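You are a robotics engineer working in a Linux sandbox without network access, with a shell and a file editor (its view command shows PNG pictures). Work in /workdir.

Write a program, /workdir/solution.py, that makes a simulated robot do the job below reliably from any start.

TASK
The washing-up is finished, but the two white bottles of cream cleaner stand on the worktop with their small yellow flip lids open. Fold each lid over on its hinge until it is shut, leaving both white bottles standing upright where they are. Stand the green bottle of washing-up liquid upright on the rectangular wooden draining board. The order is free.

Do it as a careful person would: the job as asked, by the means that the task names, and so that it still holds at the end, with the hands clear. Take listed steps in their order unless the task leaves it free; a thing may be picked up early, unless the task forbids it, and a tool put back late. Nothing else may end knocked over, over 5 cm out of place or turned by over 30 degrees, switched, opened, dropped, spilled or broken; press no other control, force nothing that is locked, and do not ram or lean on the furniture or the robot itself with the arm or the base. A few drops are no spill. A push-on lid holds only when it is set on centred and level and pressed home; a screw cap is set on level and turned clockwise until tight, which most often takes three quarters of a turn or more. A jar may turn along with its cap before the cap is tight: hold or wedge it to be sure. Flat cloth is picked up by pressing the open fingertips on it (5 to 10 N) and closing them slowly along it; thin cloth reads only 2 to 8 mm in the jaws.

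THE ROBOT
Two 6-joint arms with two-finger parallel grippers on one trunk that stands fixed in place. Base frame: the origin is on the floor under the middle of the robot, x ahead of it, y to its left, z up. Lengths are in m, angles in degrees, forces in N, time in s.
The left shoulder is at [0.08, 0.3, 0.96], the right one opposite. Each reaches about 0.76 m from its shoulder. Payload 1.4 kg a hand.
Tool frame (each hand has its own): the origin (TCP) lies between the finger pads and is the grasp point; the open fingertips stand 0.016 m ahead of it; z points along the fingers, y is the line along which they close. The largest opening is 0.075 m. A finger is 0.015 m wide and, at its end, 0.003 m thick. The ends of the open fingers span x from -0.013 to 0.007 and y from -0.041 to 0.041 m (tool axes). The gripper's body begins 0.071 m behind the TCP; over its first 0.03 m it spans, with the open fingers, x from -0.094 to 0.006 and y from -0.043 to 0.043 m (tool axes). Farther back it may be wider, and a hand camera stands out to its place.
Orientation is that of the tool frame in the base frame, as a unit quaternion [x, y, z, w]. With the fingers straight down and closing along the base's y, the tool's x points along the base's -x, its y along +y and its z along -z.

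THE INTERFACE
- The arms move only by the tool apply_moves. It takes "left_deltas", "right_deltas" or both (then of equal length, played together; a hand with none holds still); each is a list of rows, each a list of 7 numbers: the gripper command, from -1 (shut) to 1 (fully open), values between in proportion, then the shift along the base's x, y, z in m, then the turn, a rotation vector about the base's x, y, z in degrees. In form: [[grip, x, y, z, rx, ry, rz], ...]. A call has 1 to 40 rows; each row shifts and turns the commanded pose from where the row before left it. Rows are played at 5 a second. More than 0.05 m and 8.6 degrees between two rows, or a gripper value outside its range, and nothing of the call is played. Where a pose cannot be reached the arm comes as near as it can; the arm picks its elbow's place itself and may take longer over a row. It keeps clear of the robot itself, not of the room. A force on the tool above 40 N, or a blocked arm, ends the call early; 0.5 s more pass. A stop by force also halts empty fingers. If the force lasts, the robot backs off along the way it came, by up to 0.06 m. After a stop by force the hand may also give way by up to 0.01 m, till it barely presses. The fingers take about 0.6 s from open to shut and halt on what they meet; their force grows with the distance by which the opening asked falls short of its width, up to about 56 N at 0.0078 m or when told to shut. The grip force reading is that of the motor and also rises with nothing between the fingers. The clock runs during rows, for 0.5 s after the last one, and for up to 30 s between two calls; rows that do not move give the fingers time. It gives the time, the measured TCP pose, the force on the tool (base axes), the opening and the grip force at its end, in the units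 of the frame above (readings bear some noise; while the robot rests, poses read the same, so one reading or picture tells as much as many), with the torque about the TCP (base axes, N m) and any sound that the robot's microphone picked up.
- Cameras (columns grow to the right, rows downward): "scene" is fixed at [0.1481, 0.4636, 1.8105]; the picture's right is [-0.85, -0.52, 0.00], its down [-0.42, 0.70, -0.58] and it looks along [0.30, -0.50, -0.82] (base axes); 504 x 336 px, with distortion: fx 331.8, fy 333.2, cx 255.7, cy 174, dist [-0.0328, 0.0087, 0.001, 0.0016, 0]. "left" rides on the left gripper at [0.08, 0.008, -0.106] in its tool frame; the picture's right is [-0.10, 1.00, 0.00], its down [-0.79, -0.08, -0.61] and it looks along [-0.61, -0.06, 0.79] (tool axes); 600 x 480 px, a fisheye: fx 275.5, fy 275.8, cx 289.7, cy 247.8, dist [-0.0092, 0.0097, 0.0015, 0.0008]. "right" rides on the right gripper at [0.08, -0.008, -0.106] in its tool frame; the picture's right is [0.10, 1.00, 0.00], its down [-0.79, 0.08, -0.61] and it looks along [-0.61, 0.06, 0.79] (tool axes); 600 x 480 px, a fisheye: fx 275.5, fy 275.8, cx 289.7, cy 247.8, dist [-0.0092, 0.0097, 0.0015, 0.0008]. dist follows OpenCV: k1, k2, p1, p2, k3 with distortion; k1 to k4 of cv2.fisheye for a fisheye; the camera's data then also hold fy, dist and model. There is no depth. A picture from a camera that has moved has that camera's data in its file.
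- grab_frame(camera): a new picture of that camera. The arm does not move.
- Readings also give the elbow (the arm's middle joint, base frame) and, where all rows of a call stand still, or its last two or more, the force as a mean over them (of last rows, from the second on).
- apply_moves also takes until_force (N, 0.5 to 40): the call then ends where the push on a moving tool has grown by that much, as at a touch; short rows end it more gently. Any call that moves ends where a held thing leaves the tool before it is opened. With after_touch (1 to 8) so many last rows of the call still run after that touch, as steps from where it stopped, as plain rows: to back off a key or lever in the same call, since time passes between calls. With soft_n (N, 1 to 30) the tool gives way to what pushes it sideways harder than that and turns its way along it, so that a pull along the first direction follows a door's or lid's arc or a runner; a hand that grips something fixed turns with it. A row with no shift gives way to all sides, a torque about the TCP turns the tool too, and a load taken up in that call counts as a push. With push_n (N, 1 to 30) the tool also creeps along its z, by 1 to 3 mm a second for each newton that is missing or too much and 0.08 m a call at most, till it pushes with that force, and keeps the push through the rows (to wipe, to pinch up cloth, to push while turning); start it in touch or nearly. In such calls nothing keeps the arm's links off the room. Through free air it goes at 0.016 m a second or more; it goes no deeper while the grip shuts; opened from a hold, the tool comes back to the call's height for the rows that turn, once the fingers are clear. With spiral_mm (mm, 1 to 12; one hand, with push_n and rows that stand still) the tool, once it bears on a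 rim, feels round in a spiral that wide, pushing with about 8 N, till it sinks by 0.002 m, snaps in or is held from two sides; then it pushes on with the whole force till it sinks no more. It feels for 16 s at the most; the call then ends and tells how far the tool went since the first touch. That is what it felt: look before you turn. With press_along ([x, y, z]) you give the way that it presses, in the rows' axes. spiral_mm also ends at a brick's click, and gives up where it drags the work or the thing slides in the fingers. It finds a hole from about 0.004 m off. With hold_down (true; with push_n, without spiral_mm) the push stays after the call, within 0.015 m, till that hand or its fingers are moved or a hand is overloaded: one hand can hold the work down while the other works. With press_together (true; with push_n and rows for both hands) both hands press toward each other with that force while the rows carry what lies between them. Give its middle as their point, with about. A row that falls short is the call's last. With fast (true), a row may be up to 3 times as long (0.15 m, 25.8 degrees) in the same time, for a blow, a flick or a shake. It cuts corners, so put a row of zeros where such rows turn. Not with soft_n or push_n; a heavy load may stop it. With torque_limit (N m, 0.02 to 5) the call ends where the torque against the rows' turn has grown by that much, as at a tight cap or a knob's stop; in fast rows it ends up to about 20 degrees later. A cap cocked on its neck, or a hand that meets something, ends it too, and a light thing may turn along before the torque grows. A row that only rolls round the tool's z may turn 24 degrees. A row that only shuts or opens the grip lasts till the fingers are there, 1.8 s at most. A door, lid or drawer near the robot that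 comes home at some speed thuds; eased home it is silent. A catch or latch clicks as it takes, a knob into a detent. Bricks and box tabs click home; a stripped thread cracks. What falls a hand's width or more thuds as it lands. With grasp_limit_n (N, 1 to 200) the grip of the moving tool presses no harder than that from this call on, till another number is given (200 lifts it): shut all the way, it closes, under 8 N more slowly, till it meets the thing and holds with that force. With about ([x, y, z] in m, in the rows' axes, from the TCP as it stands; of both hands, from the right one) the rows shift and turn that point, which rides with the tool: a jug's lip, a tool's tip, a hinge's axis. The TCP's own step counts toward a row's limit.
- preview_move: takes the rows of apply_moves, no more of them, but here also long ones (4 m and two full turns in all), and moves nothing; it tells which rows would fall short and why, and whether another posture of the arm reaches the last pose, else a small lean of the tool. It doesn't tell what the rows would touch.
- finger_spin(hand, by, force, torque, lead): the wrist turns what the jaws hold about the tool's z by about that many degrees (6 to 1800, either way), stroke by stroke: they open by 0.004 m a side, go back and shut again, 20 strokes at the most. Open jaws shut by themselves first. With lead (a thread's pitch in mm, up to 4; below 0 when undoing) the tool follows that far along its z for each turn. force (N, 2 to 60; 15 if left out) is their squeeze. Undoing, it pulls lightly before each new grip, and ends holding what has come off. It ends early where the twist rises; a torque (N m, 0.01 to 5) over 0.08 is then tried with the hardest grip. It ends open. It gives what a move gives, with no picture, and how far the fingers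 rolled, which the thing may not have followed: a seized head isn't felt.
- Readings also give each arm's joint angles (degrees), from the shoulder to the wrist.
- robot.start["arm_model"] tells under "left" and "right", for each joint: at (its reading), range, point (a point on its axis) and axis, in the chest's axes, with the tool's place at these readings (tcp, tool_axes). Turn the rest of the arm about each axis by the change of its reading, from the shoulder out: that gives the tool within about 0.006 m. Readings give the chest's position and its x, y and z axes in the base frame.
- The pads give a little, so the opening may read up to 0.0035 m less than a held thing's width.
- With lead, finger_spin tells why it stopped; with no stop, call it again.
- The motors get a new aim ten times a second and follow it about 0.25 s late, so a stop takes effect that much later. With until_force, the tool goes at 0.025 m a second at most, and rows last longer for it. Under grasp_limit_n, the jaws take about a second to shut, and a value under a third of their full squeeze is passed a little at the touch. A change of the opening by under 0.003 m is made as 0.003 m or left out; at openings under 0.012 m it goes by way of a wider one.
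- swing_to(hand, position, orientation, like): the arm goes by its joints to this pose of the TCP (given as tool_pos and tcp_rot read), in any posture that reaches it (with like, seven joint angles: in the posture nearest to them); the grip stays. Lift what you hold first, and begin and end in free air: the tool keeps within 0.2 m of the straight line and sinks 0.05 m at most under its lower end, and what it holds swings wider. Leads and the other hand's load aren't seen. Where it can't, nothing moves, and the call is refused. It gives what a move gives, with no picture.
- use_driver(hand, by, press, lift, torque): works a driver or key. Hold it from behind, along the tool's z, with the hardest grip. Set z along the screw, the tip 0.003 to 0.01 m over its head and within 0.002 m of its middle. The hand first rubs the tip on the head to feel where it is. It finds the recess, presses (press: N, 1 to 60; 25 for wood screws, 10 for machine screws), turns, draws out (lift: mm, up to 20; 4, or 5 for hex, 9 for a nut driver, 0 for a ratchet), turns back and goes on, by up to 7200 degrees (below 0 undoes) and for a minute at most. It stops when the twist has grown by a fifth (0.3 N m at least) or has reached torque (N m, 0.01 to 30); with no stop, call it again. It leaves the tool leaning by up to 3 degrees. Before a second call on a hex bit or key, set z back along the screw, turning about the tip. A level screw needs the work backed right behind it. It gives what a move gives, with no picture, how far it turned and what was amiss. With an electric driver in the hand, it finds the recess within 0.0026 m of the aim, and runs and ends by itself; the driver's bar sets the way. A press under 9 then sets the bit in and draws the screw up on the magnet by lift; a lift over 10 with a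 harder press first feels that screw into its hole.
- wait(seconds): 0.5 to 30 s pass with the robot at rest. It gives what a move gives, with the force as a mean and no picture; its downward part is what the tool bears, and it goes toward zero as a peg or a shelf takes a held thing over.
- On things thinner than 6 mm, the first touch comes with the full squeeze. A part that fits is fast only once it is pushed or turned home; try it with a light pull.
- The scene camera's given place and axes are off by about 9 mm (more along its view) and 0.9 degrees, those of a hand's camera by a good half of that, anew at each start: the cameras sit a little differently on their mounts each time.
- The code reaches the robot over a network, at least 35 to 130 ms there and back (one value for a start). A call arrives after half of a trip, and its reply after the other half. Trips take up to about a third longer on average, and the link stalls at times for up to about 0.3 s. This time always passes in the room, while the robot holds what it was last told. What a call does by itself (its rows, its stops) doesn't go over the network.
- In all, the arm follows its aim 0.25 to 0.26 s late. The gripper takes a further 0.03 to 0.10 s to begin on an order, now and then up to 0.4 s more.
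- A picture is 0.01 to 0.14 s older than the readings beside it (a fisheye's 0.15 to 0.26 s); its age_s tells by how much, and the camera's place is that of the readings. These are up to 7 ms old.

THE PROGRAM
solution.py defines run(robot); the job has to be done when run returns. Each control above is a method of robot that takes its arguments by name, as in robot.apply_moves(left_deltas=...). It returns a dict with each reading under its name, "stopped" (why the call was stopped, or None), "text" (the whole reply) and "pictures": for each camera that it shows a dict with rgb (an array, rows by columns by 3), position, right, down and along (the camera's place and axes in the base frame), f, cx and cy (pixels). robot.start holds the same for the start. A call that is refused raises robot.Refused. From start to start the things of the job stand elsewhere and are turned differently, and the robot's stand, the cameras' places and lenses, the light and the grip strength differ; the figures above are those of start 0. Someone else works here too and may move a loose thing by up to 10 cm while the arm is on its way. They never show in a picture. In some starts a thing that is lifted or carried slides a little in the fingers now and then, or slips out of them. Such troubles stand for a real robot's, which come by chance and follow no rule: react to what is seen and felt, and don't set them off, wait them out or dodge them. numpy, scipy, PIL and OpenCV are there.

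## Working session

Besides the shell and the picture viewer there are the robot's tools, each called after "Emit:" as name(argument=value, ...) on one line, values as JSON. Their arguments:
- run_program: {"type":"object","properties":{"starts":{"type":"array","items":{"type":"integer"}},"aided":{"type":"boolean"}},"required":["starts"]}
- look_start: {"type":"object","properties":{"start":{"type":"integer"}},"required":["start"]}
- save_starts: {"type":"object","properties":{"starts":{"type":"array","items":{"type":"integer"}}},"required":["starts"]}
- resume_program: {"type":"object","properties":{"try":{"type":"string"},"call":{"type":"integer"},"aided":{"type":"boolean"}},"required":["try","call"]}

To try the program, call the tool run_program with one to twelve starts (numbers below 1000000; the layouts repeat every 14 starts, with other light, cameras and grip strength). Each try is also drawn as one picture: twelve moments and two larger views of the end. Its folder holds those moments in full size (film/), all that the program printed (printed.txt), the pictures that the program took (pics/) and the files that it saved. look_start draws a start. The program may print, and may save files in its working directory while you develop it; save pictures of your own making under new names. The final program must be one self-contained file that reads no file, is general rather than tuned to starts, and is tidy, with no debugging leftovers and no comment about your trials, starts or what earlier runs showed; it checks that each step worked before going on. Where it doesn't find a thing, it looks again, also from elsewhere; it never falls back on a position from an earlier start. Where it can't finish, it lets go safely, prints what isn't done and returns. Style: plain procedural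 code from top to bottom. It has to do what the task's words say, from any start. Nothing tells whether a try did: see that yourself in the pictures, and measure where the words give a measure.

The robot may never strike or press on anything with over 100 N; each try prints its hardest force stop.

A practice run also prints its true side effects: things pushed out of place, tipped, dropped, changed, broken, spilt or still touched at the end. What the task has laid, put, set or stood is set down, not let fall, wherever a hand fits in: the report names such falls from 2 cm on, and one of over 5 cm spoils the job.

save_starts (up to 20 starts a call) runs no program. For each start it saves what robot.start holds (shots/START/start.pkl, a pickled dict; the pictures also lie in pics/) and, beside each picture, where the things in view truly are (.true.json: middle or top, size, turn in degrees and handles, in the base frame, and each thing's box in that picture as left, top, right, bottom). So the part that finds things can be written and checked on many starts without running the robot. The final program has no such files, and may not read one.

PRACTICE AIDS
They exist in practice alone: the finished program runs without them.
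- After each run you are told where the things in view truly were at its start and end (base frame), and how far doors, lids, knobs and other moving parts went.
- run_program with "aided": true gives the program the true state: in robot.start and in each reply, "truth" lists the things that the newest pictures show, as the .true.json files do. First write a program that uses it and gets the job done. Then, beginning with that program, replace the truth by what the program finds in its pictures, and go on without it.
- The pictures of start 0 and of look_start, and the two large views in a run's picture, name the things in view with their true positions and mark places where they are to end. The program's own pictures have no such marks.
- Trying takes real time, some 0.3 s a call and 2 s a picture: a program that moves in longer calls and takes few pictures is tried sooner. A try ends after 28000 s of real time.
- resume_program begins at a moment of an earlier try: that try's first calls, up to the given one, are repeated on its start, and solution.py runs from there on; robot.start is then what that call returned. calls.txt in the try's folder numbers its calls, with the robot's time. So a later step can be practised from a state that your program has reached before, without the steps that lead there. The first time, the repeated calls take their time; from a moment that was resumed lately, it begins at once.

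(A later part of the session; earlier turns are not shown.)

Emit:
run_program(starts=[1000,1001,1002,1003,1004,1005,1006,1007,1008,1009,1010,1011])

```text
start 1000: the simulator could not run this start; take another

start 1001: the program ran to its end; ended at 116 s after 76 calls; force stops 0; side effects: none; picture: runs/037_start1001/film.png
truly, at the start (base frame, m): cream cleaner flip lid middle [0.517, 0.21, 1.122], turned to 120.0 degrees (shut 0.0, open 150.0); second cream cleaner flip lid middle [0.497, 0.01, 1.122], turned to 120.0 degrees (shut 0.0, open 150.0); washing-up liquid middle [0.459, -0.127, 1.012], turned -64.0 degrees; draining board middle [0.75, -0.05, 0.91], turned -90.0 degrees; cream cleaner middle [0.55, 0.21, 1.003], turned 90.0 degrees; end top drawer middle [0.61, -0.277, 0.735], slid to 0.0 (shut 0.0, open 0.4); cream cleaner middle [0.53, 0.01, 1.003], turned 90.0 degrees; magnetic card middle [0.457, -0.598, 1.13], turned -180.0 degrees; sink cupboard right door middle [0.423, 0.198, 0.481], turned to 0.0 degrees (shut 0.0, open 100.0)
truly, at the end (base frame, m): cream cleaner flip lid middle [0.551, 0.21, 1.11], turned to -0.0 degrees (shut 0.0, open 150.0); second cream cleaner flip lid middle [0.53, 0.01, 1.11], turned to -0.0 degrees (shut 0.0, open 150.0); washing-up liquid middle [0.721, -0.156, 1.033], turned -74.0 degrees; draining board middle [0.75, -0.05, 0.91], turned -90.0 degrees; cream cleaner middle [0.55, 0.21, 1.003], turned 90.0 degrees; magnetic card middle [0.457, -0.598, 1.13], turned -180.0 degrees; cream cleaner middle [0.53, 0.01, 1.003], turned 90.0 degrees; magnetic note pad middle [0.476, -0.598, 1.291], turned -180.0 degrees; magnetic card middle [0.541, -0.598, 1.135],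 turned 180.0 degrees
truly, parts that move: cream cleaner flip lid turns from 0 (shut) to 150 (open) degrees: 120 at the start, 0 to 120 on the way, -0 at the end; second cream cleaner flip lid turns from 0 (shut) to 150 (open) degrees: 120 at the start, -0 to 120 on the way, -0 at the end; end top drawer slides from 0 (shut) to 400 (open) mm: 0 at the start, 0 to 0 on the way, 0 at the end; sink cupboard right door turns from 0 (shut) to 100 (open) degrees: 0 at the start, 0 to 0 on the way, 0 at the end; microwave timer turns from 0 (shut) to 280 (open) degrees: 0 at the start, 0 to 0 on the way, 0 at the end; worktop light switch turns from -10 (shut) to 10 (open) degrees: 10 at the start, 10 to 10 on the way, 10 at the end

start 1002: the program ran to its end; ended at 115 s after 76 calls; force stops 0; side effects: none; picture: runs/037_start1002/film.png
truly, at the start (base frame, m): cream cleaner flip lid middle [0.5, 0.27, 1.122], turned to 120.0 degrees (shut 0.0, open 150.0); second cream cleaner flip lid middle [0.48, 0.07, 1.122], turned to 120.0 degrees (shut 0.0, open 150.0); washing-up liquid middle [0.405, -0.195, 1.012], turned -48.0 degrees; draining board middle [0.733, 0.01, 0.91], turned -90.0 degrees; magnetic card middle [0.491, -0.448, 1.135], turned 180.0 degrees; magnetic card middle [0.407, -0.448, 1.13], turned -180.0 degrees; magnetic card middle [0.652, -0.448, 1.121], turned 180.0 degrees; magnetic landscape picture middle [0.568, -0.448, 1.274], turned -180.0 degrees; magnetic note pad middle [0.426, -0.448, 1.291], turned -180.0 degrees; cream cleaner middle [0.533, 0.27, 1.003], turned 90.0 degrees; end top drawer middle [0.56, -0.127, 0.735], slid to 0.0 (shut 0.0, open 0.4); magnetic card middle [0.781, -0.448, 1.222],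 turned -180.0 degrees; cream cleaner middle [0.513, 0.07, 1.003], turned 90.0 degrees; magnetic card middle [0.719, -0.448, 1.369], turned 180.0 degrees; magnetic card middle [0.395, -0.448, 1.425], turned -180.0 degrees; magnetic note pad middle [0.627, -0.448, 1.422], turned 180.0 degrees
truly, at the end (base frame, m): cream cleaner flip lid middle [0.533, 0.27, 1.11], turned to -0.0 degrees (shut 0.0, open 150.0); second cream cleaner flip lid middle [0.513, 0.07, 1.11], turned to -0.0 degrees (shut 0.0, open 150.0); washing-up liquid middle [0.712, -0.088, 1.032], turned -47.0 degrees; draining board middle [0.733, 0.01, 0.91], turned -90.0 degrees; magnetic card middle [0.407, -0.448, 1.13], turned -180.0 degrees; magnetic note pad middle [0.426, -0.448, 1.291], turned -180.0 degrees; magnetic card middle [0.491, -0.448, 1.135], turned 180.0 degrees; cream cleaner middle [0.533, 0.27, 1.003], turned 90.0 degrees; cream cleaner middle [0.513, 0.07, 1.003], turned 90.0 degrees; magnetic card middle [0.395, -0.448, 1.425], turned -180.0 degrees; magnetic landscape picture middle [0.568, -0.448, 1.274], turned -180.0 degrees; magnetic card middle [0.652, -0.448, 1.121], turned 180.0 degrees; magnetic card middle [0.408, -0.448, 1.506], turned -180.0 degrees
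truly, parts that move: cream cleaner flip lid turns from 0 (shut) to 150 (open) degrees: 120 at the start, -0 to 120 on the way, -0 at the end; second cream cleaner flip lid turns from 0 (shut) to 150 (open) degrees: 120 at the start, -0 to 120 on the way, -0 at the end; end top drawer slides from 0 (shut) to 400 (open) mm: 0 at the start, 0 to 0 on the way, 0 at the end; worktop light switch turns from -10 (shut) to 10 (open) degrees: 10 at the start, 10 to 10 on the way, 10 at the end; microwave timer turns from 0 (shut) to 280 (open) degrees: 0 at the start, 0 to 0 on the way, 0 at the end

start 1003: the program ran to its end; ended at 106 s after 74 calls; force stops 0; side effects: none; picture: runs/037_start1003/film.png
truly, at the start (base frame, m): cream cleaner flip lid middle [0.467, 0.1, 1.122], turned to 120.0 degrees (shut 0.0, open 150.0); second cream cleaner flip lid middle [0.447, -0.1, 1.122], turned to 120.0 degrees (shut 0.0, open 150.0); washing-up liquid middle [0.455, -0.308, 1.013], turned -21.0 degrees; draining board middle [0.7, -0.16, 0.91], turned -90.0 degrees; cream cleaner middle [0.48, -0.1, 1.003], turned 90.0 degrees; magnetic card middle [0.407, -0.498, 1.13], turned -180.0 degrees; magnetic card middle [0.491, -0.498, 1.135], turned 180.0 degrees; cream cleaner middle [0.5, 0.1, 1.003], turned 90.0 degrees; magnetic note pad middle [0.426, -0.498, 1.291], turned -180.0 degrees; magnetic card middle [0.652, -0.498, 1.121], turned 180.0 degrees; wooden spatula middle [0.652, -0.053, 1.056], turned 164.0 degrees; magnetic landscape picture middle [0.568, -0.498, 1.274], turned -180.0 degrees; end top drawer middle [0.56, -0.177, 0.735], slid to 0.0 (shut 0.0, open 0.4); enamel jug middle [0.656, -0.08, 1.02], turned -148.0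 degrees; pastry brush middle [0.701, -0.093, 1.05], turned -67.0 degrees; wooden spoon middle [0.705, -0.029, 1.06], turned 63.0 degrees
truly, at the end (base frame, m): cream cleaner flip lid middle [0.5, 0.1, 1.11], turned to -0.0 degrees (shut 0.0, open 150.0); second cream cleaner flip lid middle [0.48, -0.1, 1.11], turned to -0.0 degrees (shut 0.0, open 150.0); washing-up liquid middle [0.692, -0.25, 1.033], turned -20.0 degrees; draining board middle [0.7, -0.16, 0.91], turned -90.0 degrees; magnetic card middle [0.407, -0.498, 1.13], turned -180.0 degrees; cream cleaner middle [0.48, -0.1, 1.003], turned 90.0 degrees; magnetic card middle [0.491, -0.498, 1.135], turned 180.0 degrees; magnetic note pad middle [0.426, -0.498, 1.291], turned -180.0 degrees; cream cleaner middle [0.5, 0.1, 1.003], turned 90.0 degrees; magnetic card middle [0.395, -0.498, 1.425], turned -180.0 degrees; magnetic landscape picture middle [0.568, -0.498, 1.274], turned -180.0 degrees; magnetic card middle [0.652, -0.498, 1.121], turned 180.0 degrees
truly, parts that move: cream cleaner flip lid turns from 0 (shut) to 150 (open) degrees: 120 at the start, -0 to 120 on the way, -0 at the end; second cream cleaner flip lid turns from 0 (shut) to 150 (open) degrees: 120 at the start, -0 to 120 on the way, -0 at the end; end top drawer slides from 0 (shut) to 400 (open) mm: 0 at the start, 0 to 0 on the way, 0 at the end; microwave timer turns from 0 (shut) to 280 (open) degrees: 0 at the start, 0 to 0 on the way, 0 at the end

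start 1004: the program ran to its end; ended at 117 s after 77 calls; force stops 0; side effects: none; picture: runs/037_start1004/film.png
truly, at the start (base frame, m): cream cleaner flip lid middle [0.517, 0.149, 1.122], turned to 120.0 degrees (shut 0.0, open 150.0); second cream cleaner flip lid middle [0.497, -0.051, 1.122], turned to 120.0 degrees (shut 0.0, open 150.0); washing-up liquid middle [0.412, -0.22, 1.012], turned 46.0 degrees; draining board middle [0.75, -0.111, 0.91], turned -90.0 degrees; magnetic card middle [0.457, -0.398, 1.13], turned -180.0 degrees; magnetic card middle [0.541, -0.398, 1.135], turned 180.0 degrees; magnetic card middle [0.702, -0.398, 1.121], turned 180.0 degrees; cream cleaner middle [0.53, -0.051, 1.003], turned 90.0 degrees; magnetic note pad middle [0.476, -0.398, 1.291], turned -180.0 degrees; magnetic landscape picture middle [0.618, -0.398, 1.274], turned -180.0 degrees; cream cleaner middle [0.55, 0.149, 1.003], turned 90.0 degrees; wooden spatula middle [0.702, -0.004, 1.056], turned 164.0 degrees; pastry brush middle [0.751, -0.044, 1.05], turned -67.0 degrees; enamel jug middle [0.706, -0.031, 1.02], turned -148.0 degrees; end top drawer middle [0.61, -0.077, 0.735], slid to 0.0 (shut 0.0, open 0.4); magnetic card middle [0.831, -0.398, 1.222], turned -180.0 degrees
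truly, at the end (base frame, m): cream cleaner flip lid middle [0.55, 0.149, 1.11], turned to -0.0 degrees (shut 0.0, open 150.0); second cream cleaner flip lid middle [0.53, -0.051, 1.11], turned to -0.0 degrees (shut 0.0, open 150.0); washing-up liquid middle [0.742, -0.203, 1.032], turned 42.0 degrees; draining board middle [0.75, -0.111, 0.91], turned -90.0 degrees; magnetic card middle [0.457, -0.398, 1.13], turned -180.0 degrees; magnetic note pad middle [0.476, -0.398, 1.291], turned -180.0 degrees; magnetic card middle [0.541, -0.398, 1.135], turned 180.0 degrees; cream cleaner middle [0.55, 0.149, 1.003], turned 90.0 degrees; magnetic card middle [0.445, -0.398, 1.425], turned -180.0 degrees; cream cleaner middle [0.53, -0.051, 1.003], turned 90.0 degrees; magnetic landscape picture middle [0.618, -0.398, 1.274], turned -180.0 degrees; magnetic card middle [0.458, -0.398, 1.506], turned -180.0 degrees
truly, parts that move: cream cleaner flip lid turns from 0 (shut) to 150 (open) degrees: 120 at the start, -0 to 120 on the way, -0 at the end; second cream cleaner flip lid turns from 0 (shut) to 150 (open) degrees: 120 at the start, -0 to 120 on the way, -0 at the end; end top drawer slides from 0 (shut) to 400 (open) mm: 0 at the start, 0 to 0 on the way, 0 at the end

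start 1005: the program ran to its end; ended at 118 s after 81 calls; force stops 0; side effects: none; picture: runs/037_start1005/film.png
truly, at the start (base frame, m): cream cleaner flip lid middle [0.517, 0.351, 1.122], turned to 120.0 degrees (shut 0.0, open 150.0); second cream cleaner flip lid middle [0.497, 0.151, 1.122], turned to 120.0 degrees (shut 0.0, open 150.0); washing-up liquid middle [0.497, -0.141, 1.012], turned 98.0 degrees; draining board middle [0.75, 0.091, 0.91], turned -90.0 degrees; cream cleaner middle [0.55, 0.351, 1.003], turned 90.0 degrees; cream cleaner middle [0.53, 0.151, 1.003], turned 90.0 degrees; magnetic card middle [0.457, -0.498, 1.13], turned -180.0 degrees; end top drawer middle [0.61, -0.177, 0.735], slid to 0.0 (shut 0.0, open 0.4); magnetic card middle [0.541, -0.498, 1.135], turned 180.0 degrees; sink cupboard right door middle [0.423, 0.298, 0.481], turned to 0.0 degrees (shut 0.0, open 100.0); wooden spatula middle [0.702, 0.198, 1.056], turned 164.0 degrees
truly, at the end (base frame, m): cream cleaner flip lid middle [0.55, 0.351, 1.11], turned to -0.0 degrees (shut 0.0, open 150.0); second cream cleaner flip lid middle [0.53, 0.151, 1.11], turned to -0.0 degrees (shut 0.0, open 150.0); washing-up liquid middle [0.719, -0.027, 1.033], turned 100.0 degrees; draining board middle [0.75, 0.091, 0.91], turned -90.0 degrees; magnetic card middle [0.457, -0.498, 1.13], turned -180.0 degrees; cream cleaner middle [0.55, 0.351, 1.003], turned 90.0 degrees; cream cleaner middle [0.53, 0.151, 1.003], turned 90.0 degrees; magnetic note pad middle [0.476, -0.498, 1.291], turned -180.0 degrees; magnetic card middle [0.541, -0.498, 1.135], turned 180.0 degrees; magnetic card middle [0.445, -0.498, 1.425], turned -180.0 degrees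; magnetic landscape picture middle [0.618, -0.498, 1.274], turned -180.0 degrees
truly, parts that move: cream cleaner flip lid turns from 0 (shut) to 150 (open) degrees: 120 at the start, -0 to 120 on the way, -0 at the end; second cream cleaner flip lid turns from 0 (shut) to 150 (open) degrees: 120 at the start, -0 to 120 on the way, -0 at the end; end top drawer slides from 0 (shut) to 400 (open) mm: 0 at the start, 0 to 0 on the way, 0 at the end; sink cupboard right door turns from 0 (shut) to 100 (open) degrees: 0 at the start, 0 to 0 on the way, 0 at the end; worktop light switch turns from -10 (shut) to 10 (open) degrees: 10 at the start, 10 to 10 on the way, 10 at the end

start 1006: the program ran to its end; ended at 114 s after 74 calls; force stops 0; side effects: none; picture: runs/037_start1006/film.png
truly, at the start (base frame, m): cream cleaner flip lid middle [0.517, 0.023, 1.122], turned to 120.0 degrees (shut 0.0, open 150.0); second cream cleaner flip lid middle [0.497, -0.177, 1.122], turned to 120.0 degrees (shut 0.0, open 150.0); washing-up liquid middle [0.437, -0.333, 1.012], turned 117.0 degrees; draining board middle [0.75, -0.237, 0.91], turned -90.0 degrees; cream cleaner middle [0.53, -0.177, 1.003], turned 90.0 degrees; end top drawer middle [0.61, -0.177, 0.735], slid to 0.0 (shut 0.0, open 0.4); cream cleaner middle [0.55, 0.023, 1.003], turned 90.0 degrees; magnetic card middle [0.457, -0.498, 1.13], turned -180.0 degrees; sink cupboard right door middle [0.423, 0.298, 0.481], turned to 0.0 degrees (shut 0.0, open 100.0); magnetic card middle [0.541, -0.498, 1.135], turned 180.0 degrees
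truly, at the end (base frame, m): cream cleaner flip lid middle [0.55, 0.023, 1.11], turned to -0.0 degrees (shut 0.0, open 150.0); second cream cleaner flip lid middle [0.53, -0.177, 1.11], turned to -0.0 degrees (shut 0.0, open 150.0); washing-up liquid middle [0.736, -0.337, 1.032], turned 119.0 degrees; draining board middle [0.75, -0.237, 0.91], turned -90.0 degrees; magnetic card middle [0.457, -0.498, 1.13], turned -180.0 degrees; cream cleaner middle [0.53, -0.177, 1.003], turned 90.0 degrees; magnetic note pad middle [0.476, -0.498, 1.291], turned -180.0 degrees; magnetic card middle [0.541, -0.498, 1.135], turned 180.0 degrees; magnetic card middle [0.445, -0.498, 1.425], turned -180.0 degrees; cream cleaner middle [0.55, 0.023, 1.003], turned 90.0 degrees; magnetic landscape picture middle [0.618, -0.498, 1.274], turned -180.0 degrees
truly, parts that move: cream cleaner flip lid turns from 0 (shut) to 150 (open) degrees: 120 at the start, -0 to 120 on the way, -0 at the end; second cream cleaner flip lid turns from 0 (shut) to 150 (open) degrees: 120 at the start, -0 to 120 on the way, -0 at the end; end top drawer slides from 0 (shut) to 400 (open) mm: 0 at the start, 0 to 0 on the way, 0 at the end; sink cupboard right door turns from 0 (shut) to 100 (open) degrees: 0 at the start, 0 to 0 on the way, 0 at the end; worktop light switch turns from -10 (shut) to 10 (open) degrees: 10 at the start, 10 to 10 on the way, 10 at the end

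start 1007: the program ran to its end; ended at 114 s after 73 calls; force stops 0; side effects: none; picture: runs/037_start1007/film.png
truly, at the start (base frame, m): cream cleaner flip lid middle [0.517, 0.087, 1.122], turned to 120.0 degrees (shut 0.0, open 150.0); second cream cleaner flip lid middle [0.497, -0.113, 1.122], turned to 120.0 degrees (shut 0.0, open 150.0); washing-up liquid middle [0.404, -0.269, 1.012], turned -59.0 degrees; draining board middle [0.75, -0.173, 0.91], turned -90.0 degrees; cream cleaner middle [0.55, 0.087, 1.003], turned 90.0 degrees; cream cleaner middle [0.53, -0.113, 1.003], turned 90.0 degrees; end top drawer middle [0.61, -0.177, 0.735], slid to 0.0 (shut 0.0, open 0.4); sink cupboard right door middle [0.423, 0.298, 0.481], turned to 0.0 degrees (shut 0.0, open 100.0)
truly, at the end (base frame, m): cream cleaner flip lid middle [0.55, 0.087, 1.11], turned to -0.0 degrees (shut 0.0, open 150.0); second cream cleaner flip lid middle [0.53, -0.113, 1.11], turned to 0.0 degrees (shut 0.0, open 150.0); washing-up liquid middle [0.735, -0.266, 1.032], turned -61.0 degrees; draining board middle [0.75, -0.173, 0.91], turned -90.0 degrees; magnetic card middle [0.457, -0.498, 1.13], turned -180.0 degrees; magnetic note pad middle [0.476, -0.498, 1.291], turned -180.0 degrees; cream cleaner middle [0.53, -0.113, 1.003], turned 90.0 degrees; magnetic card middle [0.541, -0.498, 1.135], turned 180.0 degrees; cream cleaner middle [0.55, 0.087, 1.003], turned 90.0 degrees; magnetic card middle [0.445, -0.498, 1.425], turned -180.0 degrees; magnetic landscape picture middle [0.618, -0.498, 1.274], turned -180.0 degrees
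truly, parts that move: cream cleaner flip lid turns from 0 (shut) to 150 (open) degrees: 120 at the start, -0 to 120 on the way, -0 at the end; second cream cleaner flip lid turns from 0 (shut) to 150 (open) degrees: 120 at the start, 0 to 120 on the way, 0 at the end; end top drawer slides from 0 (shut) to 400 (open) mm: 0 at the start, 0 to 0 on the way, 0 at the end; sink cupboard right door turns from 0 (shut) to 100 (open) degrees: 0 at the start, 0 to 0 on the way, 0 at the end; microwave timer turns from 0 (shut) to 280 (open) degrees: 0 at the start, 0 to 0 on the way, 0 at the end; worktop light switch turns from -10 (shut) to 10 (open) degrees: 10 at the start, 10 to 10 on the way, 10 at the end

start 1008: the program ran to its end; ended at 113 s after 76 calls; force stops 0; side effects: none; picture: runs/037_start1008/film.png
truly, at the start (base frame, m): cream cleaner flip lid middle [0.517, 0.148, 1.122], turned to 120.0 degrees (shut 0.0, open 150.0); second cream cleaner flip lid middle [0.497, -0.052, 1.122], turned to 120.0 degrees (shut 0.0, open 150.0); washing-up liquid middle [0.523, -0.231, 1.012], turned 124.0 degrees; draining board middle [0.75, -0.112, 0.91], turned -90.0 degrees; cream cleaner middle [0.55, 0.148, 1.003], turned 90.0 degrees; end top drawer middle [0.61, -0.377, 0.735], slid to 0.0 (shut 0.0, open 0.4); cream cleaner middle [0.53, -0.052, 1.003], turned 90.0 degrees
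truly, at the end (base frame, m): cream cleaner flip lid middle [0.55, 0.148, 1.11], turned to -0.0 degrees (shut 0.0, open 150.0); second cream cleaner flip lid middle [0.53, -0.052, 1.11], turned to -0.0 degrees (shut 0.0, open 150.0); washing-up liquid middle [0.74, -0.202, 1.033], turned 123.0 degrees; draining board middle [0.75, -0.112, 0.91], turned -90.0 degrees; cream cleaner middle [0.55, 0.148, 1.003], turned 90.0 degrees; cream cleaner middle [0.53, -0.052, 1.003], turned 90.0 degrees
truly, parts that move: cream cleaner flip lid turns from 0 (shut) to 150 (open) degrees: 120 at the start, -0 to 120 on the way, -0 at the end; second cream cleaner flip lid turns from 0 (shut) to 150 (open) degrees: 120 at the start, -0 to 120 on the way, -0 at the end; end top drawer slides from 0 (shut) to 400 (open) mm: 0 at the start, 0 to 0 on the way, 0 at the end; worktop light switch turns from -10 (shut) to 10 (open) degrees: 10 at the start, 10 to 10 on the way, 10 at the end

start 1009: the program ran to its end; ended at 248 s after 199 calls; force stops 0; side effects: washing up liquid tipped; picture: runs/037_start1009/film.png
truly, at the start (base frame, m): cream cleaner flip lid middle [0.517, 0.17, 1.122], turned to 120.0 degrees (shut 0.0, open 150.0); second cream cleaner flip lid middle [0.497, -0.03, 1.122], turned to 120.0 degrees (shut 0.0, open 150.0); washing-up liquid middle [0.498, -0.241, 1.012], turned 124.0 degrees; draining board middle [0.75, -0.09, 0.91], turned -90.0 degrees; cream cleaner middle [0.55, 0.17, 1.003], turned 90.0 degrees; end top drawer middle [0.61, -0.277, 0.735], slid to 0.0 (shut 0.0, open 0.4); cream cleaner middle [0.53, -0.03, 1.003], turned 90.0 degrees; sink cupboard right door middle [0.423, 0.198, 0.481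], turned to 0.0 degrees (shut 0.0, open 100.0)
truly, at the end (base frame, m): cream cleaner flip lid middle [0.55, 0.17, 1.11], turned to -0.0 degrees (shut 0.0, open 150.0); second cream cleaner flip lid middle [0.531, -0.03, 1.11], turned to -0.0 degrees (shut 0.0, open 150.0); washing-up liquid middle [0.593, -0.144, 0.931], turned 139.0 degrees; draining board middle [0.75, -0.09, 0.91], turned -90.0 degrees; cream cleaner middle [0.55, 0.17, 1.003], turned 90.0 degrees; magnetic card middle [0.457, -0.598, 1.13], turned -180.0 degrees; cream cleaner middle [0.53, -0.03, 1.003], turned 90.0 degrees; magnetic note pad middle [0.476, -0.598, 1.291], turned -180.0 degrees; magnetic card middle [0.541, -0.598, 1.135], turned 180.0 degrees
truly, parts that move: cream cleaner flip lid turns from 0 (shut) to 150 (open) degrees: 120 at the start, -0 to 120 on the way, -0 at the end; second cream cleaner flip lid turns from 0 (shut) to 150 (open) degrees: 120 at the start, -0 to 120 on the way, -0 at the end; end top drawer slides from 0 (shut) to 400 (open) mm: 0 at the start, 0 to 0 on the way, 0 at the end; sink cupboard right door turns from 0 (shut) to 100 (open) degrees: 0 at the start, 0 to 0 on the way, 0 at the end; microwave timer turns from 0 (shut) to 280 (open) degrees: 0 at the start, 0 to 0 on the way, 0 at the end
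Not done: the green bottle does not stand on the draining board.

start 1010: the program ran to its end; ended at 119 s after 78 calls; force stops 0; side effects: none; picture: runs/037_start1010/film.png
truly, at the start (base frame, m): cream cleaner flip lid middle [0.517, 0.047, 1.122], turned to 120.0 degrees (shut 0.0, open 150.0); second cream cleaner flip lid middle [0.497, -0.153, 1.122], turned to 120.0 degrees (shut 0.0, open 150.0); washing-up liquid middle [0.54, -0.318, 1.012], turned 2.0 degrees; draining board middle [0.75, -0.213, 0.91], turned -90.0 degrees; cream cleaner middle [0.53, -0.153, 1.003], turned 90.0 degrees; magnetic card middle [0.457, -0.498, 1.13], turned -180.0 degrees; end top drawer middle [0.61, -0.177, 0.735], slid to 0.0 (shut 0.0, open 0.4); cream cleaner middle [0.55, 0.047, 1.003], turned 90.0 degrees; magnetic card middle [0.541, -0.498, 1.135], turned 180.0 degrees; sink cupboard right door middle [0.423, 0.298, 0.481], turned to 0.0 degrees (shut 0.0, open 100.0)
truly, at the end (base frame, m): cream cleaner flip lid middle [0.55, 0.047, 1.11], turned to -0.0 degrees (shut 0.0, open 150.0); second cream cleaner flip lid middle [0.53, -0.153, 1.11], turned to -0.0 degrees (shut 0.0, open 150.0); washing-up liquid middle [0.753, -0.302, 1.032], turned 4.0 degrees; draining board middle [0.75, -0.213, 0.91], turned -90.0 degrees; magnetic card middle [0.457, -0.498, 1.13], turned -180.0 degrees; cream cleaner middle [0.53, -0.153, 1.003], turned 90.0 degrees; magnetic note pad middle [0.476, -0.498, 1.291], turned -180.0 degrees; magnetic card middle [0.541, -0.498, 1.135], turned 180.0 degrees; cream cleaner middle [0.55, 0.047, 1.003], turned 90.0 degrees; magnetic card middle [0.445, -0.498, 1.425], turned -180.0 degrees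; magnetic landscape picture middle [0.618, -0.498, 1.274], turned -180.0 degrees
truly, parts that move: cream cleaner flip lid turns from 0 (shut) to 150 (open) degrees: 120 at the start, -0 to 120 on the way, -0 at the end; second cream cleaner flip lid turns from 0 (shut) to 150 (open) degrees: 120 at the start, -0 to 120 on the way, -0 at the end; end top drawer slides from 0 (shut) to 400 (open) mm: 0 at the start, 0 to 0 on the way, 0 at the end; sink cupboard right door turns from 0 (shut) to 100 (open) degrees: 0 at the start, 0 to 0 on the way, 0 at the end; worktop light switch turns from -10 (shut) to 10 (open) degrees: 10 at the start, 10 to 10 on the way, 10 at the end

start 1011: the program ran to its end; ended at 113 s after 79 calls; force stops 0; side effects: none; picture: runs/037_start1011/film.png
truly, at the start (base frame, m): cream cleaner flip lid middle [0.517, 0.264, 1.122], turned to 120.0 degrees (shut 0.0, open 150.0); second cream cleaner flip lid middle [0.497, 0.064, 1.122], turned to 120.0 degrees (shut 0.0, open 150.0); washing-up liquid middle [0.521, -0.265, 1.012], turned -9.0 degrees; draining board middle [0.75, 0.004, 0.91], turned -90.0 degrees; cream cleaner middle [0.55, 0.264, 1.003], turned 90.0 degrees; magnetic card middle [0.457, -0.398, 1.13], turned -180.0 degrees; cream cleaner middle [0.53, 0.064, 1.003], turned 90.0 degrees; magnetic card middle [0.541, -0.398, 1.135], turned 180.0 degrees; end top drawer middle [0.61, -0.077, 0.735], slid to 0.0 (shut 0.0, open 0.4); sink cupboard right door middle [0.423, 0.398, 0.481], turned to 0.0 degrees (shut 0.0, open 100.0)
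truly, at the end (base frame, m): cream cleaner flip lid middle [0.55, 0.264, 1.11], turned to -0.0 degrees (shut 0.0, open 150.0); second cream cleaner flip lid middle [0.53, 0.064, 1.11], turned to -0.0 degrees (shut 0.0, open 150.0); washing-up liquid middle [0.744, -0.122, 1.032], turned 1.0 degrees; draining board middle [0.75, 0.004, 0.91], turned -90.0 degrees; magnetic card middle [0.457, -0.398, 1.13], turned -180.0 degrees; magnetic note pad middle [0.476, -0.398, 1.291], turned -180.0 degrees; magnetic card middle [0.541, -0.398, 1.135], turned 180.0 degrees; cream cleaner middle [0.55, 0.264, 1.003], turned 90.0 degrees; magnetic card middle [0.445, -0.398, 1.425], turned -180.0 degrees; cream cleaner middle [0.53, 0.064, 1.003], turned 90.0 degrees; magnetic landscape picture middle [0.618, -0.398, 1.274], turned -180.0 degrees; magnetic card middle [0.458, -0.398, 1.506], turned -180.0 degrees; magnetic card middle [0.702, -0.398, 1.121], turned 180.0 degrees
truly, parts that move: cream cleaner flip lid turns from 0 (shut) to 150 (open) degrees: 120 at the start, -0 to 120 on the way, -0 at the end; second cream cleaner flip lid turns from 0 (shut) to 150 (open) degrees: 120 at the start, -0 to 120 on the way, -0 at the end; end top drawer slides from 0 (shut) to 400 (open) mm: 0 at the start, 0 to 0 on the way, 0 at the end; sink cupboard right door turns from 0 (shut) to 100 (open) degrees: 0 at the start, 0 to 0 on the way, 0 at the end
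```

```bash
cd /workdir && ls && ls runs/037_start1009 runs/037_start1009/film && tail -60 runs/037_start1009/calls.txt | cut -c1-200; cat runs/037_start1009/printed.txt
```

```text
base.py
cam.py
dbg.py
e1.py
e10.py
e11.py
e12.py
e13.py
e2.py
e3.py
e4.py
e5.py
e6.py
e7.py
e8.py
e9.py
fingerfit.py
kin.py
lg.py
log.txt
m0.py
mk.sh
mont.py
mounts.pkl
mounts2.pkl
mp.py
p1.py
p1_028.py
p1_v021.py
p2.py
p2_028.py
p2_v021.py
pics
q1.py
q2.py
runs
shape.pkl
shapefit.py
shots
sm.py
smoke.py
solution.py
start0
sv.py
t1.py
t10.py
t11.py
t12.py
t13.py
t14.py
t15.py
t16.py
t17.py
t18.py
t19.py
t2.py
t20.py
t21.py
t22.py
t23.py
t24.py
t25.py
t26.py
t27.py
t28.py
t29.py
t3.py
t30.py
t31.py
t32.py
t33.py
t34.py
t35.py
t36.py
t37.py
t38.py
t39.py
t4.py
t40.py
t41.py
t42.py
t43.py
t5.py
t6.py
t7.py
t8.py
t9.py
tmp
v019.py
v020.py
v021.py
v026.py
v027.py
v028.py
v036.py
v037.py
v038.py
vis.py
runs/037_start1009:
calls.txt
film
film.png
pics
printed.txt
solution.py

runs/037_start1009/film:
00_0s.png
01_19s.png
02_43s.png
03_54s.png
04_76s.png
05_87s.png
06_109s.png
07_128s.png
08_150s.png
09_171s.png
10_214s.png
11_248s.png
140 165.5 s apply_moves
141 165.6 s grab_frame
142 168.2 s apply_moves
143 168.3 s grab_frame
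144 170.8 s apply_moves
145 172.2 s apply_moves
146 173.2 s apply_moves
147 176.0 s apply_moves
148 176.1 s grab_frame
149 178.8 s apply_moves
150 180.6 s apply_moves
151 182.0 s apply_moves
152 183.3 s apply_moves
153 183.3 s grab_frame
154 184.8 s apply_moves
155 186.1 s apply_moves
156 187.1 s apply_moves
157 188.7 s apply_moves
158 188.8 s grab_frame
159 192.0 s apply_moves
160 193.8 s apply_moves
161 196.4 s apply_moves
162 196.5 s grab_frame
163 198.6 s apply_moves
164 199.6 s apply_moves
165 199.7 s grab_frame
166 202.2 s apply_moves
167 203.7 s apply_moves
168 206.5 s apply_moves
169 206.6 s grab_frame
170 209.2 s apply_moves
171 211.1 s apply_moves
172 212.5 s apply_moves
173 214.0 s apply_moves
174 215.0 s apply_moves
175 215.1 s grab_frame
176 216.7 s apply_moves
177 217.9 s apply_moves
178 220.1 s apply_moves
179 221.3 s apply_moves
180 221.4 s grab_frame
181 222.8 s apply_moves
182 224.0 s apply_moves
183 226.4 s apply_moves
184 227.6 s apply_moves
185 227.7 s grab_frame
186 229.3 s apply_moves
187 230.6 s apply_moves
188 232.9 s apply_moves
189 234.2 s apply_moves
190 235.2 s apply_moves
191 235.3 s grab_frame
192 236.9 s apply_moves
193 237.9 s apply_moves
194 239.1 s apply_moves
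195 240.1 s apply_moves
196 241.7 s apply_moves
197 241.8 s grab_frame
198 245.6 s apply_moves
199 247.8 s apply_moves
Not done: the green bottle does not stand on the draining board.
```

View /workdir/runs/037_start1009/film.png

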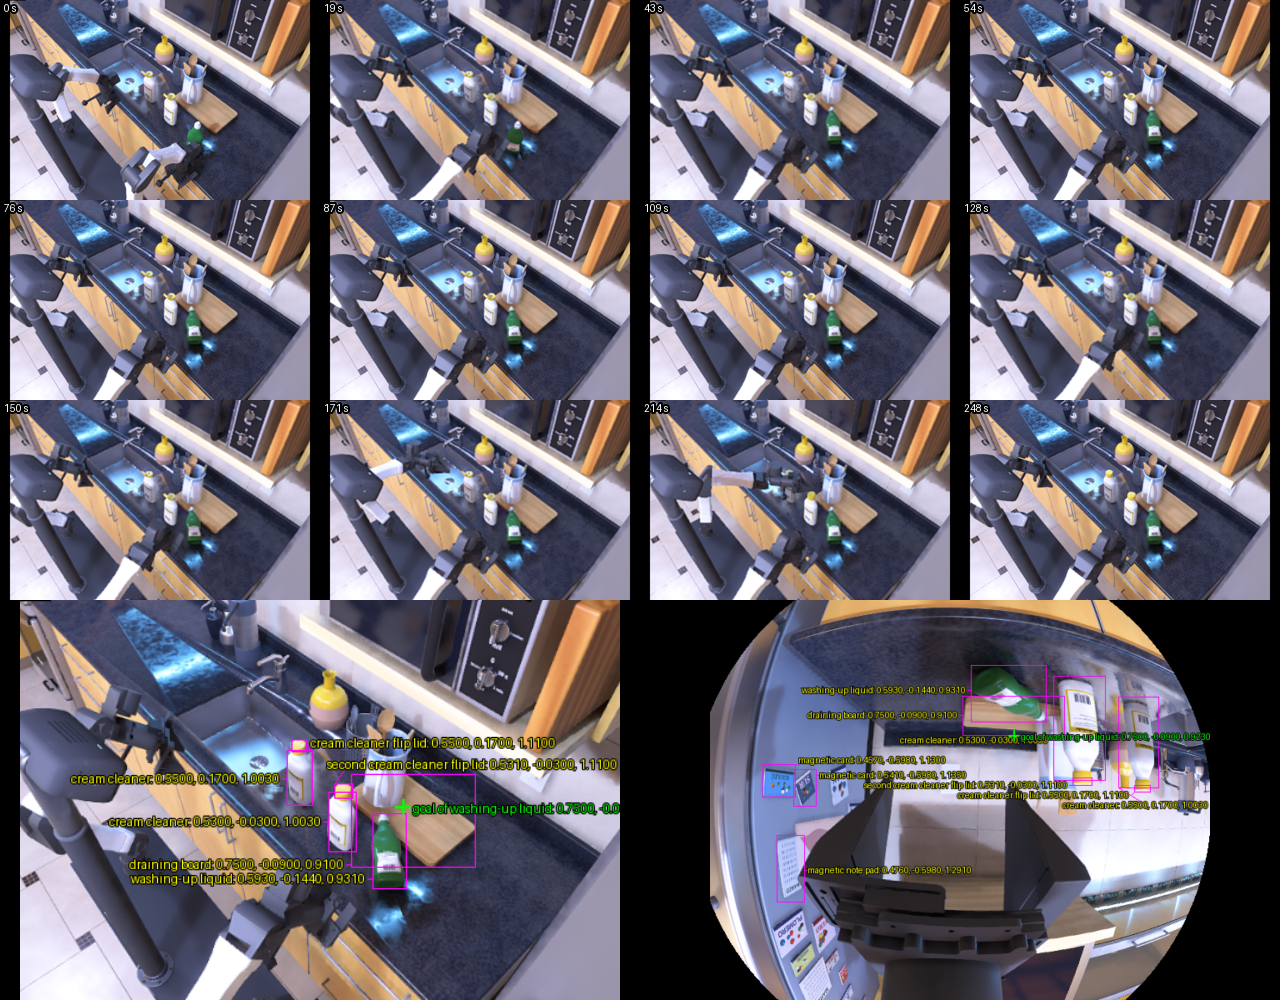

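```bash
cd /workdir && cat p2.py
```

```text
# ---------------------------------------------------------------- moving

def pointing(heading, dip):
    """Tool axes with the fingers toward the heading, dipped below level, the camera beneath."""
    return turn_by(heading * UP) @ turn_by([0, 90 + dip, 0])


def from_shoulder(arm, place):
    """Level distance and heading from the arm's shoulder to the place."""
    x, y = place[0] - 0.06, place[1] - 0.3 * arm["side"]
    return np.hypot(x, y), np.degrees(np.arctan2(y, x))


def within_reach(arm, place, height):
    """The place, drawn toward the shoulder until a level hand at this height gets over it."""
    distance, heading = from_shoulder(arm, place)
    return place - max(0, distance - 0.708 + 0.55 * (height - 1.21)) * pointing(heading, 0)[:, 2]


def read(arm, name):
    return np.array(arm["reading"][f"{arm['hand']}_{name}"])


def pose(arm):
    return read(arm, "tool_pos"), Rotation.from_quat(read(arm, "tcp_rot")).as_matrix()


def play(arm, rows, **options):
    """Plays rows of shift and turn; tells whether they ran to their end."""
    rows = [[arm["grip"], *map(float, row)] for row in rows]
    for first in range(0, len(rows), 40):
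        options[arm["hand"] + "_deltas"] = rows[first:first + 40]
        arm["reading"] = arm["robot"].apply_moves(**options)
        arm["clicked"] |= "click" in str(arm["reading"].get("heard"))
        if arm["reading"]["stopped"]:
            return False
    return True


def leg(start, end, step):
    """Rows that lead from one pose to another."""
    shift = end[0] - start[0]
    turn = Rotation.from_matrix(end[1] @ start[1].T).as_rotvec(degrees=True)
    count = int(max(np.linalg.norm(shift) / step, np.linalg.norm(turn) / 7)) + 1
    return [np.r_[shift, turn] / count] * count


def move(arm, position, axes, step=0.03, within=0.02):
    """Moves the tool by what it is read to lack, until it is within the given distance."""
    for _ in range(4):
        if not play(arm, leg(pose(arm), (position, axes), step) + [STILL]):
            return False
        if np.linalg.norm((pose(arm)[0] - position) * [1, 1, 0.7]) < within:
            break
    return True


def set_grip(arm, grip):
    if grip != arm["grip"]:
        arm["grip"] = grip
        play(arm, [STILL] * 4)


def look(arm):
    view = view_of(arm["robot"].grab_frame(camera=arm["hand"])["pictures"][arm["hand"]])
    position, axes = pose(arm)
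    if arm["mount_share"] < 0.88 and arm["grip"] == OPEN:
        mount, share = camera_mount(view, position, axes, read(arm, "grip_width"))
        if share > arm["mount_share"]:
            arm["mount"], arm["mount_share"] = mount, share
    return dict(view, position=position + axes @ arm["mount"][0], axes=arm["mount"][1] @ axes.T)


def rest(arm):
    move(arm, np.array([0.27, 0.28 * arm["side"], 1.14]), pointing(min(0, -30 * arm["side"]), 38))


def unfold(arm):
    """From hanging fingers to the resting place, keeping off the worktop's edge."""
    (x, y, z), axes = pose(arm)
    dip = -np.degrees(np.arcsin(axes[2, 2]))
    move(arm, np.array([x - 0.035, y, max(z, 0.95) + 0.06]), pointing(0, min(75, dip - 5)))
    move(arm, np.array([min(x - 0.035, 0.4), y, 1.12]), pointing(0, 50))
    rest(arm)


def clear_heading(wanted, place, whites):
    """The heading nearest to the wanted one at which a hand at the place clears these bottles."""
    def room(heading):
        line = place[:3] + np.linspace(-0.3, 0, 31)[:, None] * pointing(heading, 0)[:, 2]
        return min([0.095] + [apart(line, white).min() for white in whites])

    return max(wanted + np.array([0, 10, -10, 20, -20, 30, -30]), key=room)


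# ---------------------------------------------------------------- the survey

def survey(left, right, foot, attempt):
    """The green bottle, the white bottles and the board. The green bottle, whose foot is at the
    given height, serves to bring the cameras' aims into agreement."""
    y, heading = LOOKOUTS[attempt % len(LOOKOUTS)]
    rest(right)
    views = [look(right), view_of(right["robot"].grab_frame(camera="scene")["pictures"]["scene"])]
    if attempt:
        move(left, np.array([0.27, y + 0.45, 1.22]), pointing(heading - 45, 38))
    views.append(look(left))
    if attempt:
        rest(left)
    move(right, np.array([0.31, y, 1.22]), pointing(heading, 38))
    views.append(look(right))

    height = foot + GREEN_HEIGHT
    greens = [find_green(view, [0.55, -0.1, height], [0.3, 0.6, 0.06 if on_hand(view) else 0])
              for view in views]
    green = next((greens[i] for i in (3, 0, 2, 1) if greens[i] is not None), None)
    if green is not None:
        if greens[0] is not None and apart(greens[0], green) > 0.03:
            return None, [], None
        views = [aimed(view, seen[:3] - 0.1 * UP, np.r_[green[:2], height - 0.1])
                 for view, seen in zip(views, greens) if seen is not None]
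    return green, find_whites(views), find_board(views)


# ---------------------------------------------------------------- the green bottle

def grasp_green(arm, green, whites):
    """Closes in on the bottle, look by look, and takes its cap; tells whether it is held."""
    for gap, dip, span in [(0.14, 30, 0.12), (0.075, 0, 0.03)] + [(0, 0, 0.015)] * 3:
        heading = clear_heading(from_shoulder(arm, green)[1], green, whites)
        place = green[:3] - gap * pointing(heading, 0)[:, 2] + (0.025 if dip else -0.002) * UP
        if not move(arm, place, pointing(heading, dip), 0.03 if gap else 0.015, 0.003 + gap / 10):
            return False
        seen = find_green(look(arm), green[:3], [span, span, min(span, 0.03)])
        if seen is None or apart(seen, green) > 0.035:
            return False
        green = seen
        if np.linalg.norm(green[:3] - pose(arm)[0]) < 0.009:
            set_grip(arm, SHUT)
            return 0.022 < read(arm, "grip_width") < 0.036
    return False


def route(start, end, whites):
    """Places from start to end that keep off the white bottles."""
    places = np.linspace(start, end, 7)
    for white in whites:
        away = (places[1:-1] - white) * [1, 1, 0]
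        places[1:-1] += unit(away) * np.maximum(0.13 - np.linalg.norm(away, axis=1), 0)[:, None]
    return places


def carry_green(arm, spot, higher, whites):
    """Lifts the held bottle, carries it low to the spot, which lies so much higher, and stands it
    there; tells whether it got there. It is one sweep, because the soft arm hangs so far below its
    aim under the load that a pause can count as a blocked arm."""
    aim, rows = pose(arm), []
    height = aim[0][2]
    places = route(aim[0], np.r_[within_reach(arm, spot, height + LIFT + SAG)[:2], height], whites)
    stations = [(places[0], 0, 1, 0.022),
                *((place, LIFT, 1, 0.02) for place in places),
                (places[-1], higher, 0.8, 0.011),
                (places[-1], higher, -0.1, 0.015)]
    for place, rise, load, step in stations:
        heading = clear_heading(from_shoulder(arm, place)[1], place, whites)
        before, aim = aim, (place + (rise + load * SAG) * UP, pointing(heading, -load * DROOP))
        rows += leg(before, aim, step)
    play(arm, rows)
    return read(arm, "grip_width") > 0.02 and np.linalg.norm(pose(arm)[0] - aim[0]) < 0.045


def let_go(arm):
    """Opens the hand by halves, draws it back along its fingers and rests it."""
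    if arm["grip"] == SHUT:
        set_grip(arm, 0.1)
    set_grip(arm, OPEN)
    position, axes = pose(arm)
    back = np.clip(position[0] - 0.34, 0.05, 0.4) * unit(axes[:, 2] * [-1, -1, 0])
    move(arm, position + back, axes)
    rest(arm)


def stand_green(left, right):
    """Stands the green bottle on the board; gives whether that worked, and the white bottles."""
    foot, misses, whites, free = WORKTOP, 0, [], np.zeros(3)
    for _ in range(12):
        green, found, board = survey(left, right, foot, misses)
        whites = max(found, whites, key=len)
        if green is None or board is None or (len(whites) < 2 and misses < 2):
            misses += 1
            continue
        middle, along = board
        free = along if along @ free >= 0 else -along
        nearer = np.cross(UP, free) * -np.sign(np.cross(UP, free)[0])
        if np.all(np.abs(np.array([free, nearer]) @ (green[:3] - middle)) < BOARD[:2] / 2 - 0.02):
            return True, whites
        spot = min((middle + a * free + b * nearer for a, b in SPOTS),
                   key=lambda place: max(from_shoulder(right, place)[0], 0.69))
        if grasp_green(right, green, whites) and carry_green(right, spot, BOARD_TOP - foot, whites):
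            foot = BOARD_TOP
        let_go(right)
    return False, whites


# ---------------------------------------------------------------- the lids

def tip_to(arm, cap, offset, axes, step=0.03, within=0.02):
    """Brings the shut fingers' tip to an offset from the cap, given in the cap's own axes."""
    return move(arm, cap[:3] + frame_of(cap) @ offset - axes @ TIP, axes, step, within)


def look_at_cap(arm, cap, span, angles=(5, 50, 85, 120)):
    return find_cap(look(arm), cap[:3], [span, span, min(span, 0.045)], cap[5], angles)


def is_shut(arm, cap):
    """A lid on its catch is only a few degrees open: without a click it has to look quite flat."""
    return cap is not None and cap[6] < (8 if arm["clicked"] else 1.5)


def raise_lid(arm, cap, axes):
    """Pushes the open lid upright from behind; gives the cap as then seen, or None if the lid did
    not follow. The finger rises with the rim, since a level push can jam and lean the bottle."""
    if not (tip_to(arm, cap, [-0.07, 0, -0.01], axes, within=0.004)
            and tip_to(arm, cap, [-0.028, 0, 0.028], axes, 0.006)):
        return None
    seen = look_at_cap(arm, cap, 0.02)
    return np.r_[seen[:3], cap[3:]] if seen is not None and seen[6] < 105 else None


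def press_lid(arm, cap, axes):
    """Folds the upright lid onto its catch and snaps it home by a short push, brisker each time."""
    if not (tip_to(arm, cap, [-0.015, 0, 0.028], axes, 0.005)
            and tip_to(arm, cap, [0.006, 0, 0.022], axes, 0.005, 0.004)):
        return
    for stroke in STROKES:
        tip_to(arm, cap, ON_LID, axes, 0.006)
        tip_to(arm, cap, ABOVE_LID, axes, within=0.008)
        seen = look_at_cap(arm, cap, 0.012, (5, 25))
        if seen is None or is_shut(arm, seen) or seen[6] > 45:
            return
        cap = np.r_[np.clip(seen[:3], cap[:3] - 0.004, cap[:3] + 0.004), cap[3:]]
        if tip_to(arm, cap, ABOVE_LID, axes, within=0.003):
            down = np.r_[-stroke * UP, 0, 0, 0]
            play(arm, [down, STILL, -down], fast=True)
        if arm["clicked"]:
            return


def shut_lid(arm, place, others):
    """Shuts the lid of the white bottle near the place; tells whether it is shut."""
    heading = clear_heading(from_shoulder(arm, place)[1], place, others)
    move(arm, place - 0.15 * pointing(heading, 0)[:, 2] + 0.05 * UP, pointing(heading, 28))
    cap = look_at_cap(arm, np.r_[place, 0, 0, 0], 0.06)
    if cap is None:
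        return False

    # With the hand side-on, the wrist gives way least under a downward push.
    axes = pointing(clear_heading(from_shoulder(arm, cap)[1] - 40 * arm["side"], cap, others), 8)
    beside = np.array([-0.055, 0, 0.035]) - 0.05 * axes[:, 2]
    tip_to(arm, cap, beside, axes, within=0.006)
    cap = look_at_cap(arm, cap, 0.035)
    if cap is None or is_shut(arm, cap):
        return cap is not None
    set_grip(arm, TOGETHER)
    arm["clicked"] = False
    raised = raise_lid(arm, cap, axes)
    if raised is not None:
        press_lid(arm, raised, axes)
        tip_to(arm, raised, ABOVE_LID, axes)
    tip_to(arm, cap, beside + 0.01 * UP, axes)
    return is_shut(arm, look_at_cap(arm, cap, 0.02))


def shut_lids(left, right, whites, standing):
    """Shuts the left lid, then the right one; gives the names of those that stay open."""
    still_open = []
    for index, name in enumerate(("left", "right")):
        left["clicked"] = right["clicked"] = False
        for attempt in range(4):
            if attempt or len(whites) < 2:
                found = survey(left, right, BOARD_TOP if standing else WORKTOP, attempt)[1]
                whites = max(found, whites, key=len)
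                rest(right)
            if index >= len(whites):
                continue
            place, others = whites[index], whites[:index] + whites[index + 1:]
            arm = right if index and standing and from_shoulder(right, place)[0] < 0.6 else left
            shut = shut_lid(arm, place, others)
            rest(arm)
            set_grip(arm, OPEN)
            if shut:
                break
        else:
            still_open.append(name)
    return still_open


def run(robot):
    common = dict(robot=robot, reading=robot.start, grip=OPEN, mount_share=-1, clicked=False)
    left, right = dict(common, hand="left", side=1), dict(common, hand="right", side=-1)
    unfold(right)
    unfold(left)
    standing, whites = stand_green(left, right)
    rest(right)
    if not standing:
        print("Not done: the green bottle does not stand on the draining board.")
    for name in shut_lids(left, right, whites, standing):
        print(f"Not done: the lid of the {name} white bottle is not shut.")
```

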